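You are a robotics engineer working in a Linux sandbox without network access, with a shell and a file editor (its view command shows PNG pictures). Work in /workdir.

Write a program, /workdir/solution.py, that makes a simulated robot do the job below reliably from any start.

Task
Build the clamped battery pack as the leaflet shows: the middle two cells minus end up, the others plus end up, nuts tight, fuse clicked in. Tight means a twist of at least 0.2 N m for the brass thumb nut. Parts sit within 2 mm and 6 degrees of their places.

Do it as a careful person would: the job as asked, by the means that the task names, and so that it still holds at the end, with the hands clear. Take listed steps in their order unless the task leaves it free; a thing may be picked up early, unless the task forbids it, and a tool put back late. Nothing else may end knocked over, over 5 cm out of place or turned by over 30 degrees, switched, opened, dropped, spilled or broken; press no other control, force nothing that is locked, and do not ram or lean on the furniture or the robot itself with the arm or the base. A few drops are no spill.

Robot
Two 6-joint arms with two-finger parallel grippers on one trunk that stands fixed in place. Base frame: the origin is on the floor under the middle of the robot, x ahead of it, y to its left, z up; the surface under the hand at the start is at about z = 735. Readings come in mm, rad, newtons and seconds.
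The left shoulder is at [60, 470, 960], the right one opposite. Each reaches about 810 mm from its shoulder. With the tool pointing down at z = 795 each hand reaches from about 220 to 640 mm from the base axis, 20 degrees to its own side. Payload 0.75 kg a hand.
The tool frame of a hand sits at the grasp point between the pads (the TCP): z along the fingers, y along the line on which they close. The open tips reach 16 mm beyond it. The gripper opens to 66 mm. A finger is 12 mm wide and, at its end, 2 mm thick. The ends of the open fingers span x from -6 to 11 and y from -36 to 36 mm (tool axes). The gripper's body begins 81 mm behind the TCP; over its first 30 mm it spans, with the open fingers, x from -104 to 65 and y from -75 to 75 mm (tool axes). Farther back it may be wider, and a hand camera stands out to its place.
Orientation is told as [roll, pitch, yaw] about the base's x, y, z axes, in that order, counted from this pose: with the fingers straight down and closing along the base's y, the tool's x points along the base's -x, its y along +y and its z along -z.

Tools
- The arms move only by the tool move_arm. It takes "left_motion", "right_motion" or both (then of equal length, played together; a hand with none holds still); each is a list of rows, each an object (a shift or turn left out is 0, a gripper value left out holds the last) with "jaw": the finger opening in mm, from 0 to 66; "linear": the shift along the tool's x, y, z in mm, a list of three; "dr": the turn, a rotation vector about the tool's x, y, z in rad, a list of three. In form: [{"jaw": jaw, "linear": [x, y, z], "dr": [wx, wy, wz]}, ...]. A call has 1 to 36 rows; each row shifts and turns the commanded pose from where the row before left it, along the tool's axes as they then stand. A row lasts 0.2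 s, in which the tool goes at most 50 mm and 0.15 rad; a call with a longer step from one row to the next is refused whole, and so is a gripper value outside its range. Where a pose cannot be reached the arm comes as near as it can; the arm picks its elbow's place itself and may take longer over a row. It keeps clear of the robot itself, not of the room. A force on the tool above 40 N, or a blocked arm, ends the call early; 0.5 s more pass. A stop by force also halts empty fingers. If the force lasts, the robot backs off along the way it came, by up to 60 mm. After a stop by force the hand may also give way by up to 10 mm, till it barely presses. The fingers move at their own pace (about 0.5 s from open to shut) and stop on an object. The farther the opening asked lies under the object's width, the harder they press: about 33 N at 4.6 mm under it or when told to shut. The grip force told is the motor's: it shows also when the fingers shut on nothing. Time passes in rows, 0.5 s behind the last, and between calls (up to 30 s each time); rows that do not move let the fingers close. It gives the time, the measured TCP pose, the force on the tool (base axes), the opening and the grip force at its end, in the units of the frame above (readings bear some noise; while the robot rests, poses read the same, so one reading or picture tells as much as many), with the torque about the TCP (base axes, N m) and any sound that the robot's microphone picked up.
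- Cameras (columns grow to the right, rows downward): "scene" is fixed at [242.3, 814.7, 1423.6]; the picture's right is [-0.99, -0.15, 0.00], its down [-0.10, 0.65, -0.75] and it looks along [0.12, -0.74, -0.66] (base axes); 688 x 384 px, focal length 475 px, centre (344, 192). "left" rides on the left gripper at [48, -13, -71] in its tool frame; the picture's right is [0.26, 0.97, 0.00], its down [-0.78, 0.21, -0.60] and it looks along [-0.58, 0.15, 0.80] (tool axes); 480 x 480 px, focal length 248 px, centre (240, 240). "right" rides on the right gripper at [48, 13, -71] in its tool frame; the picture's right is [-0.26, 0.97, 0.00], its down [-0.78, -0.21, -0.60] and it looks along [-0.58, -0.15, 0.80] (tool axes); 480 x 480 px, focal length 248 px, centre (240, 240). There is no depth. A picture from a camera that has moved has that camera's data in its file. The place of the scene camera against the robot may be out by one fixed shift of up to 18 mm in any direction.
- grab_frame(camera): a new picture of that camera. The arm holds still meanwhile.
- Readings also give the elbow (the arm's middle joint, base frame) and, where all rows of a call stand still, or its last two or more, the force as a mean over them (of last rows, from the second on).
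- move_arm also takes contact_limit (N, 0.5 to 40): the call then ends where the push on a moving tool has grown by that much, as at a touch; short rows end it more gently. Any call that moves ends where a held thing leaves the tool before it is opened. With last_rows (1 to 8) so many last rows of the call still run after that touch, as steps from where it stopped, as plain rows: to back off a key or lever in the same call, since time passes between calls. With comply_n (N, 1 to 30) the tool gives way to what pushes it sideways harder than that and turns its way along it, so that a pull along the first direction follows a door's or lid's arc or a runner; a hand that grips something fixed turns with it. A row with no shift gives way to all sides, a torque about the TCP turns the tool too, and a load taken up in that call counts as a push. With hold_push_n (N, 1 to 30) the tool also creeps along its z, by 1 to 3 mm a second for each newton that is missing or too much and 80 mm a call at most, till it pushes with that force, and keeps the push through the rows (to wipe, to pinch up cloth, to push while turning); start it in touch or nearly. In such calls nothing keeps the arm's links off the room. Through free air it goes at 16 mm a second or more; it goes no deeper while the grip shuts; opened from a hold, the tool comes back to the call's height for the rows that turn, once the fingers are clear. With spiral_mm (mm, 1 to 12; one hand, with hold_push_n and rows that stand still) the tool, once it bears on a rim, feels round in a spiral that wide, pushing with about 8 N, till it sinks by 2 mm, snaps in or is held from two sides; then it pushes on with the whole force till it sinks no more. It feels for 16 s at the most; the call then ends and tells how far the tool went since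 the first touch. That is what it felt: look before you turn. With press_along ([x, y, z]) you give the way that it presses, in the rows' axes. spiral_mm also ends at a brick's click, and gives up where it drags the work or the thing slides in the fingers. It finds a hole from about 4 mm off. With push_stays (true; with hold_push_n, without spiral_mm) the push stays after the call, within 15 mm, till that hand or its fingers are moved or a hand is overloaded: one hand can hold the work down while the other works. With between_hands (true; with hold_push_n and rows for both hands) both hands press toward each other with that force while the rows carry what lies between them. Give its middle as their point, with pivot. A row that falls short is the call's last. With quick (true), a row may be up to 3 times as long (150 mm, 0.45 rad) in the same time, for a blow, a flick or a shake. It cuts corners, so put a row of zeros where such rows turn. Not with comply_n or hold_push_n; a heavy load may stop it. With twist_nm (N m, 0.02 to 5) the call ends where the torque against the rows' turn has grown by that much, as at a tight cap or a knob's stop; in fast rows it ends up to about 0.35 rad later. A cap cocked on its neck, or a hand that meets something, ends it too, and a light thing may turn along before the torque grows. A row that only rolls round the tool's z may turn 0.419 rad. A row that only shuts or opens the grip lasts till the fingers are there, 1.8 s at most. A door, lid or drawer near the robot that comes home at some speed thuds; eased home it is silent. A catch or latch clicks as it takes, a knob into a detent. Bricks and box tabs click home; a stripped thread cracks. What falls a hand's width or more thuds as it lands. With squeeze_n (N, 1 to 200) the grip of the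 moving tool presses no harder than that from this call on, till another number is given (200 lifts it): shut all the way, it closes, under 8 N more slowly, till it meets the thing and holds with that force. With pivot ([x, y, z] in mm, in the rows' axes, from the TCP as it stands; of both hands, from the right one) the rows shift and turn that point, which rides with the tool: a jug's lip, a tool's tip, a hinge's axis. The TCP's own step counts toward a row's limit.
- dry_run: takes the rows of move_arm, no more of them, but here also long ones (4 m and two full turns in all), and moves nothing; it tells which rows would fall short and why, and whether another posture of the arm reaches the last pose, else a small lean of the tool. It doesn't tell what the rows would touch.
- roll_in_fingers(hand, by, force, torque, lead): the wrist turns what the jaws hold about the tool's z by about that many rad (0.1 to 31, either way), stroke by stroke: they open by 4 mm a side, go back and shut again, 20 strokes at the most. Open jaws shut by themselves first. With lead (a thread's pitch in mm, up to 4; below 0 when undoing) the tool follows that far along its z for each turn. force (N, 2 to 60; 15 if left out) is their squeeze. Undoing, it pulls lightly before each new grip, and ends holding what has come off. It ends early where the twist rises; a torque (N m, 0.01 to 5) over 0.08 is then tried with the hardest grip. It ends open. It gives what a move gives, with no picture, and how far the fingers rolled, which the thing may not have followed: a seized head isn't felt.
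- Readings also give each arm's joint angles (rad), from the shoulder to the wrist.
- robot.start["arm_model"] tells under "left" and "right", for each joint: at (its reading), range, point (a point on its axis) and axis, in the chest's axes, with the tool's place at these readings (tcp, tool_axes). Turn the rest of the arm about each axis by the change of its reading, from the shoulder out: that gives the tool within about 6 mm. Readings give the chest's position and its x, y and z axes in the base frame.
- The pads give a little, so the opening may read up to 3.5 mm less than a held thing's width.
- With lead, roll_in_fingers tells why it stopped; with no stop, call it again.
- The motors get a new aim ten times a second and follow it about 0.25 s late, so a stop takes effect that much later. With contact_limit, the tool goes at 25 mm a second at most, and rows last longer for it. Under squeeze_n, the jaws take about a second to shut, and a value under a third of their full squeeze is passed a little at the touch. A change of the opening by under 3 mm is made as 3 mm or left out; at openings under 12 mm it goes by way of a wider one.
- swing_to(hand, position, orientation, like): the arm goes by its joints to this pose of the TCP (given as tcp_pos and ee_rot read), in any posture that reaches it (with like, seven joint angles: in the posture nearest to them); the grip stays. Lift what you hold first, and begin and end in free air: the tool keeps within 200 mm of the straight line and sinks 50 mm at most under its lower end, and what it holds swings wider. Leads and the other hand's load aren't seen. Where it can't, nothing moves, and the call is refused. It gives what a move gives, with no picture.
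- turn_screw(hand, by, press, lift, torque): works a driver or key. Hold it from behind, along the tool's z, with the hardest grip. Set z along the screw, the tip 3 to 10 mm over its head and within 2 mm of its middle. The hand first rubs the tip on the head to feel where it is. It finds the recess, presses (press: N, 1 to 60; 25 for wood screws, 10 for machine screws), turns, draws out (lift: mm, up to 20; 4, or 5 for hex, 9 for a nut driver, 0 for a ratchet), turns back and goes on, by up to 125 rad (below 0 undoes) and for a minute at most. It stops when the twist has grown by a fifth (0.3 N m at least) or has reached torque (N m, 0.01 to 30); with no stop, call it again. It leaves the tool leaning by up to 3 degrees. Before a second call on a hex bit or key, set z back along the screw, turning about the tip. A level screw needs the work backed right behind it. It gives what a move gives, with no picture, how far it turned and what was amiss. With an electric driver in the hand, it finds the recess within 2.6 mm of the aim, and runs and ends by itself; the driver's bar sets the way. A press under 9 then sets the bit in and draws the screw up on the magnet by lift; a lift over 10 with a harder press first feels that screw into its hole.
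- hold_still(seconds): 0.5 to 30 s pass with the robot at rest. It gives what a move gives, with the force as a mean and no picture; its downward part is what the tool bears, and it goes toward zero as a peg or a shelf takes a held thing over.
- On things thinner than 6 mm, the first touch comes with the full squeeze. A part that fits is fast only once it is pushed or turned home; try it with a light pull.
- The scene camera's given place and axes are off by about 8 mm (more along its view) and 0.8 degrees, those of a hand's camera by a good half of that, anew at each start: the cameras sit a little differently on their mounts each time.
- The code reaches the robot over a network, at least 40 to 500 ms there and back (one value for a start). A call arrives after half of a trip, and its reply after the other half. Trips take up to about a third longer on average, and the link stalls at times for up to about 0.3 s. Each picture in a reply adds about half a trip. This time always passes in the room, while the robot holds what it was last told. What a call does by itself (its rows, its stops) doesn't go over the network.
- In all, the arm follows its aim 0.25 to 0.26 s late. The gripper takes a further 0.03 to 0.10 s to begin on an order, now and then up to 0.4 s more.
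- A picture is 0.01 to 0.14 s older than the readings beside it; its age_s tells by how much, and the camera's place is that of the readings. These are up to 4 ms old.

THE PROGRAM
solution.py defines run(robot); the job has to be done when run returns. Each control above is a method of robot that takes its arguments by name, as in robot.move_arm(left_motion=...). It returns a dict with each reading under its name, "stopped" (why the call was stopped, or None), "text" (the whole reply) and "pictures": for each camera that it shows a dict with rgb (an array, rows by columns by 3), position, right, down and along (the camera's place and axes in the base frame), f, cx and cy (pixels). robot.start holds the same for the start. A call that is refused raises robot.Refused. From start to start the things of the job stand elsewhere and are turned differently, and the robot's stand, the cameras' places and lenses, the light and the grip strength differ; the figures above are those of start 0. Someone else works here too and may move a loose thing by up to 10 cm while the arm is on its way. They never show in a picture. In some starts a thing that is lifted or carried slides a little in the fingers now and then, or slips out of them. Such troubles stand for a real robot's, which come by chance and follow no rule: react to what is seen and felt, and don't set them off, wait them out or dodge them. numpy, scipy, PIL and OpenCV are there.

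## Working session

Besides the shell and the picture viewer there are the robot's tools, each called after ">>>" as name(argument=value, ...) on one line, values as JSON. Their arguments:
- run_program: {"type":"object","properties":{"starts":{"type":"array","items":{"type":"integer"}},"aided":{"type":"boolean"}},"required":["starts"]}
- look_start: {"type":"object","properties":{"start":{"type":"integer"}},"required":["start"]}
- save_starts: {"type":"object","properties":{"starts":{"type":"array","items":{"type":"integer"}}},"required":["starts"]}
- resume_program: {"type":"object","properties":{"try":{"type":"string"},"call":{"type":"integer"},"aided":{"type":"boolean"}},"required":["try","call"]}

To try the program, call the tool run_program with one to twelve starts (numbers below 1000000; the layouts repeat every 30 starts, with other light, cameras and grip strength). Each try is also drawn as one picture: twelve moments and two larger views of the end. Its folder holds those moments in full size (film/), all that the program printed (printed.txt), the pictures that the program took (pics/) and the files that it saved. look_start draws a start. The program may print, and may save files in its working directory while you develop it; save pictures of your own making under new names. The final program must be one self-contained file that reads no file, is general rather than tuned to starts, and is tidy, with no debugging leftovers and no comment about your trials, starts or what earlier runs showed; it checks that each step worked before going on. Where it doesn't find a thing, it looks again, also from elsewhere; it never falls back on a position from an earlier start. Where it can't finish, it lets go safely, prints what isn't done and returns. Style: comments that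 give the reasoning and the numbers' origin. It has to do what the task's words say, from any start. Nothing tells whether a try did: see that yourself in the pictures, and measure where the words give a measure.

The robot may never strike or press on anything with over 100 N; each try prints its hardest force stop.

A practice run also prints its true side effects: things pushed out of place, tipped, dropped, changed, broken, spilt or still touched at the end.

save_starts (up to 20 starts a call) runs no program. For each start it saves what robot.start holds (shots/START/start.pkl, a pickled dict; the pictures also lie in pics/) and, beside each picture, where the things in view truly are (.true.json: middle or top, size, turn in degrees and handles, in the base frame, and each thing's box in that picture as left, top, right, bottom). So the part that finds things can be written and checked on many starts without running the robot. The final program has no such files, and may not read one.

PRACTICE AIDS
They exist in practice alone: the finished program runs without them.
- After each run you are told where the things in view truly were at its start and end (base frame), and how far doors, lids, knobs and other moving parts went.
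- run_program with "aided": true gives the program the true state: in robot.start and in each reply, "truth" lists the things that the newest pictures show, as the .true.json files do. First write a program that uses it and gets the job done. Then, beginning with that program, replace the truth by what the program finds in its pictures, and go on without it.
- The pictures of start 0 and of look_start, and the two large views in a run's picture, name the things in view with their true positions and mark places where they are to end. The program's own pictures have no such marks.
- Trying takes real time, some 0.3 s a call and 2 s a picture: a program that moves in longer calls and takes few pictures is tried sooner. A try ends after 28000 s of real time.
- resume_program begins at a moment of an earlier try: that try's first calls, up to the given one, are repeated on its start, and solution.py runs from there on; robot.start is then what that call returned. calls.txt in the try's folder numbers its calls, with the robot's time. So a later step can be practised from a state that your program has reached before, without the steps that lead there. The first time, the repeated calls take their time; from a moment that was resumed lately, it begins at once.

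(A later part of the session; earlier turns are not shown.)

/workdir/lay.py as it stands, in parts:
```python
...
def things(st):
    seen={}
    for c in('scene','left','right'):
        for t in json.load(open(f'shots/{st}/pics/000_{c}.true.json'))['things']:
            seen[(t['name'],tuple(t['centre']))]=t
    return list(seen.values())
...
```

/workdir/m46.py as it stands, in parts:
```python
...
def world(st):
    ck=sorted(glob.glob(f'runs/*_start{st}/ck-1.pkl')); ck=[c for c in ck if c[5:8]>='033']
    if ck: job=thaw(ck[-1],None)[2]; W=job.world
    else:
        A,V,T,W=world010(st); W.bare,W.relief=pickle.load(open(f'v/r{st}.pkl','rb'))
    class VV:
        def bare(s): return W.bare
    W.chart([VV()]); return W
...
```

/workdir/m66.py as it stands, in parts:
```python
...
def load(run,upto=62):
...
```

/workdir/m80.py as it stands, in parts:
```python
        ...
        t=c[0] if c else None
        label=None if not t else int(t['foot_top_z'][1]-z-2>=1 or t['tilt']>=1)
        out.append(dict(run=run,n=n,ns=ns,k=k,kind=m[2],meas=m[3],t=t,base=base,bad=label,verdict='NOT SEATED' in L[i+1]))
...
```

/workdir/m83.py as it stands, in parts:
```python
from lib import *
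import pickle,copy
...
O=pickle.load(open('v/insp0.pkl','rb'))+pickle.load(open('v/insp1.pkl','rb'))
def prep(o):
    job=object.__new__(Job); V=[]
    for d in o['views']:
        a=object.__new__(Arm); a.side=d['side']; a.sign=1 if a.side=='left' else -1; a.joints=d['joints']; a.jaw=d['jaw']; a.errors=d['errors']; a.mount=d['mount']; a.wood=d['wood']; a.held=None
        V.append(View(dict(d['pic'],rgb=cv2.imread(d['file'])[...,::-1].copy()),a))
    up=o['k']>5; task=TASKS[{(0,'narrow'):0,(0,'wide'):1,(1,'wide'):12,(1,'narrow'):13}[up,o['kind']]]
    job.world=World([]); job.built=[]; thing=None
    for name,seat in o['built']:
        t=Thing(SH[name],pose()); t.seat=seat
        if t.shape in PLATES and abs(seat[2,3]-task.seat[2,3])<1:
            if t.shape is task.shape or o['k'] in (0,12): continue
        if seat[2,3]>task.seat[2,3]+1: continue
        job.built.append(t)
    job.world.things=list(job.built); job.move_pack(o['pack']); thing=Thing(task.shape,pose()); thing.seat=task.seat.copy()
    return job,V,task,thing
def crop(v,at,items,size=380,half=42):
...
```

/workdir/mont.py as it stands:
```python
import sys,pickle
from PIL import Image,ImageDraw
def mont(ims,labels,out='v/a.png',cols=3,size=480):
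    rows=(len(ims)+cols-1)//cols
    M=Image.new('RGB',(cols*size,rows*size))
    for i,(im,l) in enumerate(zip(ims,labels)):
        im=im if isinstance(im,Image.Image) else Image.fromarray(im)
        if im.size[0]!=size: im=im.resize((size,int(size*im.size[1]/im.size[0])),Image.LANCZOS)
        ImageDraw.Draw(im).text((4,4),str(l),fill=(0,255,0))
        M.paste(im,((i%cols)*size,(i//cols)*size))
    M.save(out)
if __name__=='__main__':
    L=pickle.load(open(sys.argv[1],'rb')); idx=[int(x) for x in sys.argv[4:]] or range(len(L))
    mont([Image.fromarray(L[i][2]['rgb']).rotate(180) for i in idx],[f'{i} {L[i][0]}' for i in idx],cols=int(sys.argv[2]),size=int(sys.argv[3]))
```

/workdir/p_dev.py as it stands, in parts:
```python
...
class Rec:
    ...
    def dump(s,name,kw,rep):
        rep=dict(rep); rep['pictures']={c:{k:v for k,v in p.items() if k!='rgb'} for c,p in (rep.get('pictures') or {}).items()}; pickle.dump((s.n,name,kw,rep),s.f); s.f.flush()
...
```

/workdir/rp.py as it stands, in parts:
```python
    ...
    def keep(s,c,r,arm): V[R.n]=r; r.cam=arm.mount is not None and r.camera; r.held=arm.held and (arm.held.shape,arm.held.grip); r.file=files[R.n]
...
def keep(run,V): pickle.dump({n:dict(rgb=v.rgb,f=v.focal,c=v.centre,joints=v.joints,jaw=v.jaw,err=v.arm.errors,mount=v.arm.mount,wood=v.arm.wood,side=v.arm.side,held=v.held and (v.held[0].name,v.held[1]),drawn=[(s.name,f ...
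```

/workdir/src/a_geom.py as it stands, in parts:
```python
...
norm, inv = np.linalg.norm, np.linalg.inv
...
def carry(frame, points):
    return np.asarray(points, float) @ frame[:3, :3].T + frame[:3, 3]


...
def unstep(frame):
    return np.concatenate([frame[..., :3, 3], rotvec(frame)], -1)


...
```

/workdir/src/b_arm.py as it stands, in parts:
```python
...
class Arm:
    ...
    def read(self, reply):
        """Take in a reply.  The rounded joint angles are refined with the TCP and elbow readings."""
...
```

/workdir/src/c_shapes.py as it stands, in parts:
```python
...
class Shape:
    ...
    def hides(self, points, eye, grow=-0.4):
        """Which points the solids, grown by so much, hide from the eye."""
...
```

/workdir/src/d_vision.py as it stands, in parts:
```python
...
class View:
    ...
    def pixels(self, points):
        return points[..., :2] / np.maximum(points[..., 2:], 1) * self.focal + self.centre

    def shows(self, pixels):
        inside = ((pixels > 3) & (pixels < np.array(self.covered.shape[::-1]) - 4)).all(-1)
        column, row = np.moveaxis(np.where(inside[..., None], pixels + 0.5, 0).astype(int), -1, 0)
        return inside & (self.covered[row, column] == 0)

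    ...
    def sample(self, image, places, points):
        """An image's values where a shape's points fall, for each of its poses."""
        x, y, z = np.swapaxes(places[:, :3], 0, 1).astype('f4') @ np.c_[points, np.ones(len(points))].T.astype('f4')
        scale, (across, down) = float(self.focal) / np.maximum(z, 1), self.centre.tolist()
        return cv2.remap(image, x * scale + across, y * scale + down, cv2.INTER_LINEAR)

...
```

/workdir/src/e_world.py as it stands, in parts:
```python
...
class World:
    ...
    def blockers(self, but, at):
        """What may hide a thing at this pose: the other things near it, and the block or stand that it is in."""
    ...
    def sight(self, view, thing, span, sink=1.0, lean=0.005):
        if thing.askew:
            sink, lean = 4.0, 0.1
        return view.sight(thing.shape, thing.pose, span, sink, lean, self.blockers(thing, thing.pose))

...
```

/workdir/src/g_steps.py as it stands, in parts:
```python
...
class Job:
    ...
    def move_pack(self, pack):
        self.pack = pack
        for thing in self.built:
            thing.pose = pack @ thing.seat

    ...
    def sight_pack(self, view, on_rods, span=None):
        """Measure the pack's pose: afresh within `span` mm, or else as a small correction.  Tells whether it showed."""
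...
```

View /workdir/v/a.png

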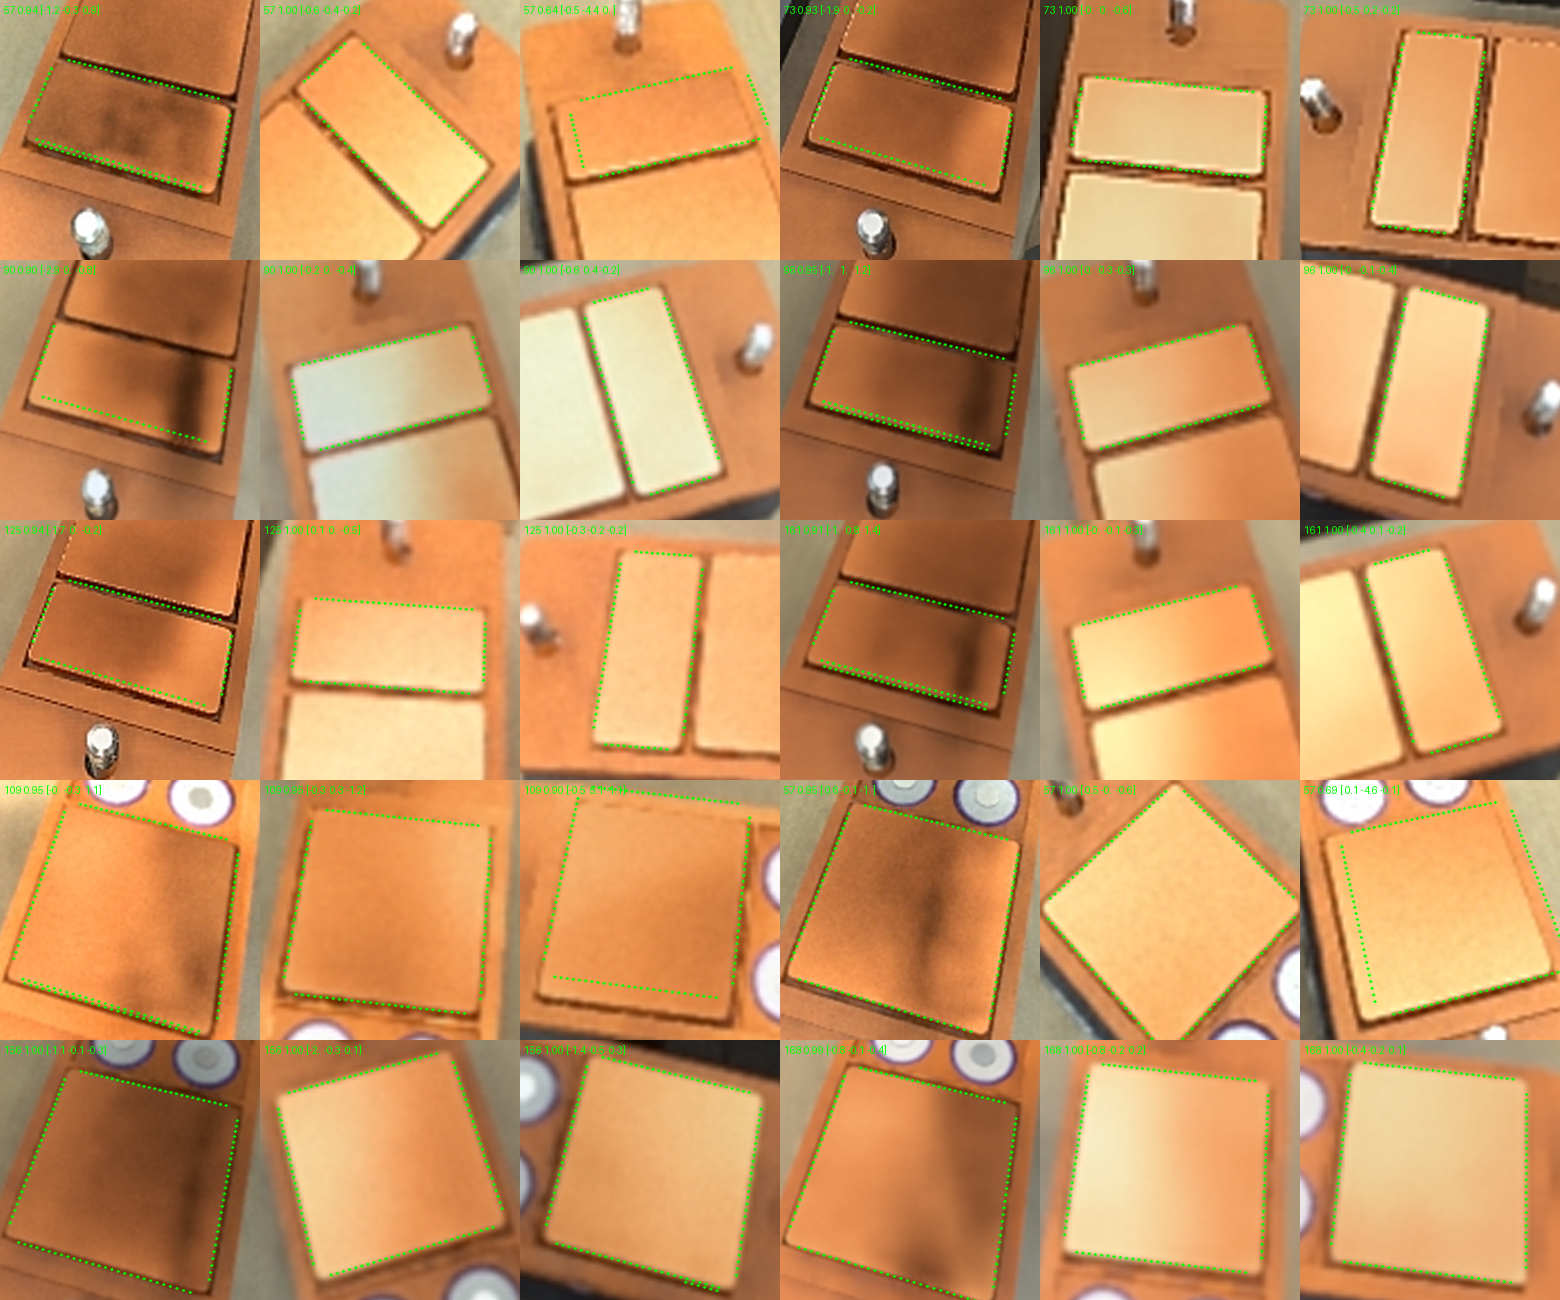

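```bash
cd /workdir && export OMP_NUM_THREADS=1 OPENBLAS_NUM_THREADS=1; cat > m84.py <<'E'
from m83 import *
part=int(sys.argv[1]); out=[]
for o in O[part::2]:
    job,V,task,thing=prep(o); P=[]
    for v in V:
        ok=False
        with contextlib.suppress(Trouble): ok=job.sight_pack(v,False,4)
        P.append((job.pack,ok))
    out.append(dict(o,packs=P))
pickle.dump(out,open(f'v/inspp{part}.pkl','wb'))
E
sed -i 's/^from lib import \*/from lib import *\nimport sys/' m83.py; time (python3 m84.py 0 & python3 m84.py 1; wait)
```

```text
real	0m31.246s
user	1m0.444s
sys	0m0.890s
```

```bash
cd /workdir && export OMP_NUM_THREADS=1 OPENBLAS_NUM_THREADS=1; cat > m85.py <<'E'
from m83 import *
import m83
O=m83.O[:]=pickle.load(open('v/inspp0.pkl','rb'))+pickle.load(open('v/inspp1.pkl','rb'))
def rim(shape):
    hx=shape.boxes[0][1,0]; P=[];N=[]
    for out,along,d,l in ((X,Y,hx,23),(-X,Y,hx,23),(Y,X,23,hx),(-Y,X,23,hx)):
        t=np.linspace(-l+3,l-3,12)[:,None]; P.append(out*d+t*along+Z*4); N.append(out)
    return np.array(P),np.array(N)
OFF=np.arange(-6,6.01,0.2)
def profiles(v,shape,seat,bl):
    """per side: colour profile across the edge (mm outward, in the plane of the top face)"""
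    P,N=rim(shape); place=inv(v.camera)@seat; out=[]
    for p,n in zip(P,N):
        seen=carry(place,p); keep=v.shows(v.pixels(seen))&v.shows(v.pixels(carry(place,p+3*n)))
        for other,at in bl:
            keep&=~other.hides(carry(inv(at)@seat,p+Z),(inv(at)@v.camera)[:3,3],1 if other.posts else -1)
        pts=p[keep][None]+OFF[:,None,None]*n
        out.append(None if keep.sum()<4 else v.sample(v.smooth,place[None],pts.reshape(-1,3))[0].reshape(len(OFF),-1,3))
    return out,inv(place)[:3,3]
if __name__=='__main__':
    R=[]
    for o in O[int(sys.argv[1])::2]:
        job,V,task,thing=prep(o); r=[]
        for v,(pack,ok) in zip(V,o['packs']):
            job.move_pack(pack); seat=pack@thing.seat; bl=job.world.blockers(thing,seat)
            f=v.sight(thing.shape,seat,3,1.0,0.02,bl)
            r.append((*profiles(v,thing.shape,seat,bl),ok,f and (f.share,f.shown,unstep(inv(seat)@f.pose))))
        R.append(({k:o[k] for k in ('run','n','k','kind','bad','verdict','t','meas')},r))
    pickle.dump(R,open(f'v/prof{sys.argv[1]}.pkl','wb'))
E
time (python3 m85.py 0 & python3 m85.py 1; wait)
cat > m86.py <<'E'
import pickle,numpy as np
np.set_printoptions(suppress=True,precision=2,linewidth=200)
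R=pickle.load(open('v/prof0.pkl','rb'))+pickle.load(open('v/prof1.pkl','rb')); OFF=np.arange(-6,6.01,0.2)
N=np.array([[1,0],[-1,0],[0,1],[0,-1]])
def edge(p,mode):
    p=p.mean(1); r,g,b=p.T
    s={'r':np.log(r+10),'rb':np.log(np.maximum(r-0.7*b,0)+15),'y':np.log(r+g+20)}[mode]
    d=(s[:-2]-s[2:])*np.exp(-(OFF[1:-1]/3.5)**2); k=d[1:-1].argmax()+1
    return OFF[1+k]+0.1*(d[k-1]-d[k+1])/min(d[k-1]-2*d[k]+d[k+1],-1e-9),d[k]
if __name__=='__main__':
  for mode in ('r','y','rb'):
    for up in (0,1):
      for first in (1,0):
        S=[]
        for o,r in R:
            if o['bad']==0 and (o['k']>5)==up:
                for i,(pr,eye,ok,f) in enumerate(r):
                    if (i==0)!=first: continue
                    e=[edge(p,mode)[0] if p is not None else np.nan for p in pr]
                    S.append(((e[0]+e[1])/2,(e[2]+e[3])/2,(e[0]-e[1])/2,(e[2]-e[3])/2))
        print(mode,up,first,len(S),*[np.nanpercentile(np.array(S)[:,j],[2,16,50,84,98]) for j in range(4)])
E
python3 m86.py
```

```text
r 0 1 174 [-0.85 -0.16  0.02  0.53  0.76] [-0.61 -0.31 -0.2  -0.11  0.02] [-0.68 -0.53 -0.16  0.38  1.07] [-0.36 -0.14  0.09  0.34  0.44]
r 0 0 348 [-0.77 -0.23 -0.09  0.04  0.25] [-0.85 -0.27 -0.14 -0.05  0.11] [-0.64 -0.3  -0.01  0.27  0.58] [-0.53 -0.31 -0.04  0.22  0.41]
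r 1 1 179 [-1.2  -0.3  -0.12  0.55  2.29] [-0.5  -0.21 -0.15 -0.04  1.66] [-1.61 -0.57  0.05  0.49  1.47] [-1.91 -0.25  0.06  0.31  0.5 ]
r 1 0 358 [-0.45 -0.19 -0.09  0.04  0.4 ] [-0.54 -0.28 -0.15 -0.03  1.96] [-0.58 -0.28  0.12  0.44  1.07] [-1.46 -0.38  0.04  0.41  2.24]
y 0 1 174 [-0.92 -0.36 -0.06  0.62  2.49] [-0.66 -0.39 -0.25 -0.15  2.14] [-2.15 -0.63 -0.29  0.6   1.32] [-1.01 -0.16  0.11  0.36  0.47]
y 0 0 348 [-0.9  -0.29 -0.15  0.    0.28] [-0.96 -0.35 -0.2  -0.09  0.22] [-0.66 -0.33  0.01  0.3   0.85] [-0.59 -0.32 -0.03  0.24  0.51]
y 1 1 179 [-1.04 -0.29 -0.11  0.58  2.37] [-0.54 -0.21 -0.14 -0.03  0.52] [-1.74 -0.56  0.06  0.51  1.4 ] [-0.42 -0.23  0.07  0.32  0.6 ]
y 1 0 358 [-0.45 -0.18 -0.07  0.06  0.41] [-0.57 -0.28 -0.14 -0.04  0.2 ] [-0.57 -0.26  0.12  0.43  1.07] [-0.73 -0.36  0.04  0.38  0.86]
rb 0 1 174 [-0.26  0.09  0.25  0.45  0.59] [-0.26 -0.01  0.06  0.2   0.31] [-0.56 -0.29  0.04  0.31  0.6 ] [-0.33 -0.19  0.04  0.28  0.42]
rb 0 0 348 [-0.15  0.06  0.2   0.39  0.66] [-0.18  0.06  0.23  0.42  0.59] [-0.5  -0.26 -0.01  0.22  0.43] [-0.45 -0.3  -0.03  0.2   0.38]
rb 1 1 179 [-1.79 -0.28 -0.07  0.92  2.62] [-0.49 -0.24 -0.15  0.02  2.06] [-2.46 -0.47  0.09  0.96  2.25] [-2.35 -0.3   0.07  0.36  2.56]
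rb 1 0 358 [-1.   -0.26 -0.08  1.17  3.79] [-0.39 -0.19  1.54  2.11  4.41] [-2.65 -0.39  0.14  0.93  2.89] [-2.49 -2.11  0.1   2.1   2.57]
real	0m25.879s
user	0m50.035s
sys	0m0.890s
```

```bash
cd /workdir && cat > m87.py <<'E'
from m86 import *
import sys
def solve(o,r,mode):
    hx=22.5 if o['kind']=='wide' else 10.5; A=[];b=[];w=[]
    for i,(pr,eye,ok,f) in enumerate(r):
        for n,p in zip(N,pr):
            if p is None or not ok: continue
            e,c=edge(p,mode); at=n*(hx,23); s=-((eye[:2]-at)@n)/(eye[2]-4)
            A.append([*n,s,s*n[0],s*n[1]]); b.append(e+0.12); w.append(min(c/0.03,1)**2)
    A,b,w0=np.array(A),np.array(b),np.array(w); w=w0.copy(); x=np.zeros(5)
    for sc in (2,1,0.5,0.4,0.4,0.4):
        w=w0/(1+((b-A@x)/sc)**2)**(1 if sc>0.5 else 1.5)/0.25**2
        x=np.linalg.solve(A.T@(A*w[:,None])+np.diag(1/np.array([3,3,1.0,1.0,1.0])**2),A.T@(w*b))
    return x,b-A@x
if __name__=='__main__':
  for up in (0,1):
    for kind in ('narrow','wide'):
        mode='y' if up else 'rb'; mode=sys.argv[1+up]
        S=np.array([solve(o,r,mode)[0] for o,r in R if o['bad']==0 and (o['k']>5)==up and o['kind']==kind])
        print(up,kind,mode); print(np.percentile(S,[0,5,50,95,100],axis=0).T.round(1).tolist()); print(' top',np.sort(S[:,2]+abs(S[:,3])+abs(S[:,4]))[-8:])
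        for o,r in R:
            if o['bad']!=0 and (o['k']>5)==up and o['kind']==kind and not (o['t'] and o['t']['tilt']==180):
                x,res=solve(o,r,mode); print('   ',o['run'],o['n'],o['t'] and (o['t']['tilt'],o['t']['foot_top_z'][1]),x,'top %.1f'%(x[2]+abs(x[3])+abs(x[4])),'inl',(abs(res)<0.6).sum(),len(res))
E
python3 m87.py rb y; python3 m87.py r r
```

```text
0 narrow rb
[[-0.6, -0.3, 0.2, 0.5, 0.7], [-0.6, -0.4, 0.0, 0.3, 0.5], [-1.2, -0.8, 0.2, 1.0, 1.8], [-1.5, -1.2, -0.7, 0.1, 0.3], [-1.1, -0.9, -0.1, 1.0, 1.2]]
 top [2.4  2.47 2.73 3.01 3.11 3.28 3.42 3.58]
    038_start56 177 (3, 751.0) [-0.02  1.07  1.03 -0.76 -0.83] top 2.6 inl 8 12
    044_start161 113 (3, 751.0) [-0.4  -1.36  1.54  0.32 -0.91] top 2.8 inl 6 11
    038_start60 141 (3, 751.0) [ 0.03 -3.12  0.83 -0.39 -0.37] top 1.6 inl 8 12
    040_start131 153 (6, 751.0) [ 1.38  0.31  1.2  -0.26 -0.94] top 2.4 inl 9 11
0 wide rb
[[-0.5, -0.4, -0.0, 0.5, 0.9], [-0.7, -0.5, -0.0, 0.4, 0.6], [-0.4, -0.1, 0.6, 1.1, 1.3], [-0.8, -0.6, 0.0, 1.1, 1.2], [-1.0, -0.8, 0.3, 1.0, 1.1]]
 top [2.57 2.61 2.66 2.7  2.78 2.86 2.94 3.29]
    038_start33 223 (3, 751.0) [-0.43  0.04  0.72 -0.86  0.71] top 2.3 inl 11 12
    038_start67 161 None [-0.77 -0.55 -0.7  -0.16 -0.17] top -0.4 inl 5 12
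    044_start165 177 (3, 751.0) [-0.19  1.84  1.45  0.12  0.62] top 2.2 inl 9 12
1 narrow y
[[-0.6, -0.5, -0.2, 0.2, 0.4], [-0.7, -0.4, 0.1, 0.4, 0.5], [-0.7, -0.4, 0.1, 0.5, 0.9], [-1.3, -1.0, -0.0, 0.4, 0.5], [-0.4, -0.3, 0.0, 0.4, 0.5]]
 top [0.9  1.09 1.09 1.18 1.54 1.61 1.83 2.1 ]
    044_start168 610 (4, 820.0) [3.56 0.2  0.42 0.03 0.57] top 1.0 inl 11 12
    039_start96 630 (6, 821.0) [-1.35 -1.25  1.32 -0.88 -0.7 ] top 2.9 inl 12 12
    044_start170 533 (4, 819.0) [-1.39  0.14  0.9  -0.38  0.13] top 1.4 inl 11 12
1 wide y
[[-0.5, -0.2, 0.1, 0.6, 0.7], [-0.5, -0.4, -0.0, 0.4, 0.8], [-0.8, -0.4, 0.0, 0.5, 0.7], [-1.1, -0.4, 0.1, 0.6, 1.2], [-0.5, -0.3, 0.0, 0.4, 0.7]]
 top [0.99 1.1  1.13 1.17 1.24 1.42 1.43 1.87]
    044_start168 475 (2, 819.0) [-0.76 -0.14  0.11 -0.4   0.14] top 0.6 inl 4 4
    044_start168 518 (2, 819.0) [-0.83 -0.39  0.75 -0.62  0.32] top 1.7 inl 11 11
    039_start96 643 (1, 819.0) [ 0.11 -3.17  0.67  0.67 -0.03] top 1.4 inl 8 12
    038_start67 511 None [-0.61 -0.85  0.21  0.22  0.03] top 0.5 inl 3 12
    041_start156 439 (2, 819.0) [-0.77 -0.2  -0.01 -0.31  0.09] top 0.4 inl 4 4
    039_start96 695 (2, 819.0) [-1.25  0.    0.43 -0.69 -0.04] top 1.2 inl 4 4
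    041_start156 474 (2, 819.0) [-1.18 -0.26  0.43  0.16  0.1 ] top 0.7 inl 4 4
    044_start168 546 None [ 1.72 -2.74 -0.46 -0.55  0.03] top 0.1 inl 5 12
    039_start96 630 (1, 819.0) [ 0.04 -0.2   0.87  0.52  0.02] top 1.4 inl 6 12
0 narrow r
[[-0.4, -0.4, 0.0, 0.3, 0.6], [-0.4, -0.3, 0.0, 0.3, 0.5], [-1.7, -0.9, -0.5, -0.1, 0.1], [-0.9, -0.8, -0.1, 0.3, 0.9], [-1.0, -0.5, 0.0, 0.4, 0.5]]
 top [0.72 0.76 0.8  0.94 1.06 1.12 1.3  1.44]
    038_start56 177 (3, 751.0) [-0.08  1.1  -0.14 -0.5  -0.04] top 0.4 inl 11 12
    044_start161 113 (3, 751.0) [-0.1  -1.57  0.56  0.11 -1.05] top 1.7 inl 11 11
    038_start60 141 (3, 751.0) [ 0.01 -3.22 -0.35  0.13  0.2 ] top -0.0 inl 10 12
    040_start131 153 (6, 751.0) [1.23 0.15 0.14 0.69 0.31] top 1.1 inl 11 11
0 wide r
[[-0.6, -0.5, -0.1, 0.2, 0.4], [-0.4, -0.3, -0.0, 0.3, 0.3], [-0.7, -0.6, -0.1, 0.5, 0.7], [-1.8, -1.2, -0.5, 0.1, 0.3], [-0.7, -0.3, 0.1, 0.4, 0.8]]
 top [1.27 1.27 1.34 1.38 1.47 1.84 2.29 2.42]
    038_start33 223 (3, 751.0) [-0.82  0.09  0.17 -0.69 -0.11] top 1.0 inl 12 12
    038_start67 161 None [-0.43 -0.2  -2.25  0.47  0.1 ] top -1.7 inl 11 12
    044_start165 177 (3, 751.0) [-0.22  2.04  0.98 -0.66  0.86] top 2.5 inl 12 12
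1 narrow r
[[-0.5, -0.5, -0.2, 0.2, 0.4], [-0.7, -0.4, 0.1, 0.4, 0.5], [-0.7, -0.3, 0.1, 0.5, 0.9], [-1.6, -1.2, -0.0, 0.3, 0.4], [-0.4, -0.4, 0.0, 0.4, 0.6]]
 top [1.06 1.25 1.32 1.51 1.8  1.84 2.08 2.15]
    044_start168 610 (4, 820.0) [ 3.57  0.18  0.18 -0.06  0.49] top 0.7 inl 11 12
    039_start96 630 (6, 821.0) [-1.34 -1.25  1.3  -0.89 -0.72] top 2.9 inl 12 12
    044_start170 533 (4, 819.0) [-1.38  0.15  0.91 -0.41  0.14] top 1.5 inl 11 12
1 wide r
[[-0.5, -0.3, 0.1, 0.6, 0.7], [-0.5, -0.4, -0.1, 0.4, 0.8], [-0.8, -0.4, 0.0, 0.5, 0.6], [-1.1, -0.3, 0.1, 0.5, 1.3], [-0.5, -0.3, 0.0, 0.4, 0.7]]
 top [1.03 1.11 1.12 1.15 1.34 1.36 1.38 1.43]
    044_start168 475 (2, 819.0) [-0.75 -0.13  0.06 -0.41  0.12] top 0.6 inl 4 4
    044_start168 518 (2, 819.0) [-0.89 -0.39  0.63 -0.49  0.35] top 1.5 inl 11 11
    039_start96 643 (1, 819.0) [0.1  1.29 0.65 0.62 0.05] top 1.3 inl 6 12
    038_start67 511 None [-1.18 -0.98  0.92  0.92 -0.02] top 1.9 inl 4 12
    041_start156 439 (2, 819.0) [-0.77 -0.19 -0.03 -0.32  0.08] top 0.4 inl 4 4
    039_start96 695 (2, 819.0) [-1.25 -0.    0.43 -0.69 -0.03] top 1.2 inl 4 4
    041_start156 474 (2, 819.0) [-1.18 -0.25  0.4   0.15  0.1 ] top 0.6 inl 4 4
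    044_start168 546 None [ 1.67 -2.87 -0.36 -0.42 -0.01] top 0.1 inl 4 12
    039_start96 630 (1, 819.0) [0.02 4.19 0.9  0.47 0.05] top 1.4 inl 7 12
```

```bash
cd /workdir && export OMP_NUM_THREADS=1 OPENBLAS_NUM_THREADS=1; python3 - <<'E'
s=open('m83.py').read()
s=s.replace("thing.seat=task.seat.copy()\n","thing.seat=task.seat.copy(); thing.pose=job.pack@thing.seat; job.world.things.append(thing)\n")
open('m83.py','w').write(s)
s=open('m85.py').read()
s=s.replace("t=np.linspace(-l+3,l-3,12)[:,None]; P.append(out*d+t*along+Z*4); N.append(out)","for h in (1,-1):\n            t=h*np.linspace(0.5,l-3,8)[:,None]; P.append(out*d+t*along+Z*4); N.append(out)")
s=s.replace("keep.sum()<4 else v.sample(v.smooth,place[None],pts.reshape(-1,3))[0].reshape(len(OFF),-1,3))","keep.sum()<4 else (v.sample(v.smooth,place[None],pts.reshape(-1,3))[0].reshape(len(OFF),-1,3),p[keep].mean(0),n))")
s=s.replace("            f=v.sight(thing.shape,seat,3,1.0,0.02,bl)\n","            f=None\n")
open('m85.py','w').write(s)
E
python3 m84.py 0 & python3 m84.py 1; wait; python3 m85.py 0 & python3 m85.py 1; wait
cat > m87.py <<'E'
from m86 import *
import sys
def solve(o,r,mode,zs=0.4,ts=0.012,bias=0.12,useok=True):
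    hx=22.5 if o['kind']=='wide' else 10.5; A=[];b=[];w=[]
    for i,(pr,eye,ok,f) in enumerate(r):
        for q in pr:
            if q is None or not ok and useok: continue
            p,at,n=q; e,c=edge(p,mode); s=-((eye-at)@n)/(eye[2]-4)
            A.append([*n[:2],np.cross(at,n)[2],s,s*at[0],s*at[1]]); b.append(e+bias); w.append(min(c/0.03,1)**2)
    if not A: return np.zeros(6),9,0,0
    A,b,w0=np.array(A),np.array(b),np.array(w); w=w0.copy(); x=np.zeros(6)
    for sc in (4,2,1,0.5,0.5,0.5):
        w=w0/(1+((b-A@x)/sc)**2)**1.5/0.3**2
        x=np.linalg.solve(A.T@(A*w[:,None])+np.diag(1/np.array([3,3,0.05,zs,ts,ts])**2),A.T@(w*b))
    ex=max(abs(x[0])+abs(x[2])*21,abs(x[1])+abs(x[2])*(hx-2))
    return x,ex,(abs(b-A@x)<0.7).mean(),len(b)
if __name__=='__main__':
  for kw in eval(sys.argv[1]):
   print(kw)
   for up in (0,1):
    for kind in ('narrow','wide'):
        S=[solve(o,r,**kw) for o,r in R if o['bad']==0 and (o['k']>5)==up and o['kind']==kind]
        X=np.array([s[0] for s in S])*[1,1,57,1,57,57]
        print(up,kind,np.percentile(X[:,:4],[0,50,100],axis=0).T.round(1).tolist(),'ex',np.sort([s[1] for s in S])[-7:],'inl',np.sort([s[2] for s in S])[:3],min(s[3] for s in S))
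        print('    bad',*['%s/%d %.2f z%.1f (%.2f)'%(o['run'][9:],o['n'],s[1],s[0][3],s[2]) for o,r in R if o['bad']!=0 and (o['k']>5)==up and o['kind']==kind and not (o['t'] and o['t']['tilt']==180) and (s:=solve(o,r,**kw))],sep=' | ')
E
python3 m87.py "[dict(mode='r'),dict(mode='y'),dict(mode='r',zs=0.01,ts=0.0001)]"
```

```text
{'mode': 'r'}
0 narrow [[-0.4, 0.0, 0.5], [-0.5, 0.0, 0.5], [-1.1, -0.1, 1.4], [-0.7, -0.4, -0.0]] ex [0.52 0.53 0.54 0.56 0.58 0.58 0.66] inl [0.67 0.71 0.71] 20
    bad | 56/177 1.33 z0.1 (1.00) | 161/113 1.71 z0.3 (0.95) | 60/141 3.58 z0.1 (0.81) | 131/153 1.28 z-0.0 (1.00)
0 wide [[-0.6, -0.2, 0.3], [-0.4, -0.0, 0.3], [-0.9, -0.1, 0.4], [-0.5, -0.0, 0.5]] ex [0.57 0.58 0.62 0.63 0.63 0.64 0.65] inl [0.64 0.67 0.73] 21
    bad | 33/223 1.56 z0.5 (1.00) | 67/161 1.05 z-0.3 (0.54) | 165/177 2.29 z0.5 (0.96)
1 narrow [[-0.5, -0.1, 0.4], [-0.7, 0.1, 0.5], [-0.9, -0.1, 0.6], [-0.4, 0.0, 0.4]] ex [0.55 0.56 0.57 0.59 0.68 0.71 0.76] inl [0.67 0.75 0.75] 24
    bad | 168/610 3.78 z0.1 (0.92) | 96/630 1.32 z0.7 (0.92) | 170/533 1.46 z0.4 (0.88)
1 wide [[-0.4, 0.2, 0.7], [-0.5, -0.0, 0.6], [-0.7, -0.0, 0.5], [-0.4, 0.0, 0.4]] ex [0.69 0.7  0.7  0.7  0.71 0.72 0.86] inl [0.71 0.71 0.75] 16
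    bad | 168/475 1.02 z0.3 (1.00) | 168/518 0.96 z0.3 (1.00) | 96/643 4.65 z0.3 (0.62) | 67/511 3.51 z0.1 (0.38) | 156/439 0.99 z0.3 (0.94) | 96/695 0.90 z0.6 (1.00) | 156/474 1.16 z0.5 (1.00) | 168/546 3.88 z-0.0 (0.38) | 96/630 4.27 z0.4 (0.58)
{'mode': 'y'}
0 narrow [[-0.5, 0.1, 0.5], [-0.6, 0.0, 0.6], [-1.0, -0.0, 1.3], [-0.8, -0.4, -0.0]] ex [0.57 0.59 0.59 0.61 0.66 0.66 0.73] inl [0.48 0.54 0.62] 20
    bad | 56/177 1.34 z0.0 (1.00) | 161/113 1.72 z0.2 (1.00) | 60/141 3.66 z0.1 (0.90) | 131/153 1.31 z0.0 (1.00)
0 wide [[-0.7, -0.2, 0.3], [-0.4, -0.1, 0.4], [-1.0, -0.1, 0.3], [-0.5, -0.1, 0.3]] ex [0.57 0.57 0.57 0.65 0.67 0.68 0.73] inl [0.55 0.58 0.62] 21
    bad | 33/223 1.59 z0.4 (1.00) | 67/161 1.47 z0.1 (0.54) | 165/177 2.32 z0.6 (0.91)
1 narrow [[-0.5, -0.1, 0.4], [-0.7, 0.1, 0.5], [-0.9, -0.1, 0.5], [-0.4, 0.1, 0.5]] ex [0.54 0.54 0.56 0.57 0.67 0.68 0.73] inl [0.62 0.71 0.79] 24
    bad | 168/610 3.78 z0.1 (0.92) | 96/630 1.32 z0.7 (0.92) | 170/533 1.47 z0.4 (0.88)
1 wide [[-0.4, 0.2, 0.7], [-0.5, -0.0, 0.6], [-0.7, -0.0, 0.5], [-0.5, 0.0, 0.4]] ex [0.69 0.69 0.7  0.71 0.71 0.71 0.85] inl [0.75 0.75 0.75] 16
    bad | 168/475 1.01 z0.4 (1.00) | 168/518 0.89 z0.4 (1.00) | 96/643 4.69 z0.3 (0.62) | 67/511 0.91 z0.1 (0.25) | 156/439 0.98 z0.3 (0.94) | 96/695 0.91 z0.6 (1.00) | 156/474 1.16 z0.5 (1.00) | 168/546 3.20 z-0.1 (0.38) | 96/630 0.19 z0.4 (0.50)
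{'mode': 'r', 'zs': 0.01, 'ts': 0.0001}
0 narrow [[-0.4, 0.1, 0.5], [-0.5, 0.0, 0.5], [-1.4, -0.1, 1.5], [-0.0, -0.0, 0.0]] ex [0.55 0.57 0.59 0.62 0.62 0.63 0.66] inl [0.62 0.68 0.71] 20
    bad | 56/177 1.31 z0.0 (1.00) | 161/113 1.78 z0.0 (0.95) | 60/141 3.58 z0.0 (0.81) | 131/153 1.27 z-0.0 (1.00)
0 wide [[-0.6, -0.2, 0.3], [-0.5, -0.0, 0.4], [-1.0, -0.1, 0.4], [-0.0, -0.0, 0.0]] ex [0.57 0.57 0.59 0.59 0.61 0.64 0.7 ] inl [0.58 0.59 0.73] 21
    bad | 33/223 1.43 z0.0 (0.91) | 67/161 1.14 z-0.0 (0.54) | 165/177 2.26 z0.0 (0.87)
1 narrow [[-0.5, -0.1, 0.4], [-0.7, 0.1, 0.4], [-0.9, -0.1, 0.6], [-0.0, 0.0, 0.0]] ex [0.53 0.54 0.56 0.56 0.68 0.76 0.77] inl [0.67 0.75 0.75] 24
    bad | 168/610 3.75 z0.0 (0.92) | 96/630 1.33 z0.0 (0.88) | 170/533 1.39 z0.0 (0.79)
1 wide [[-0.4, 0.2, 0.7], [-0.5, -0.0, 0.6], [-0.7, 0.0, 0.5], [-0.0, 0.0, 0.0]] ex [0.66 0.66 0.68 0.69 0.69 0.7  0.92] inl [0.71 0.71 0.75] 16
    bad | 168/475 1.03 z0.0 (1.00) | 168/518 0.96 z0.0 (1.00) | 96/643 4.74 z0.0 (0.58) | 67/511 3.30 z0.0 (0.33) | 156/439 0.95 z0.0 (0.88) | 96/695 0.89 z0.0 (0.92) | 156/474 1.16 z0.0 (0.92) | 168/546 3.89 z-0.0 (0.38) | 96/630 4.37 z0.0 (0.58)
```

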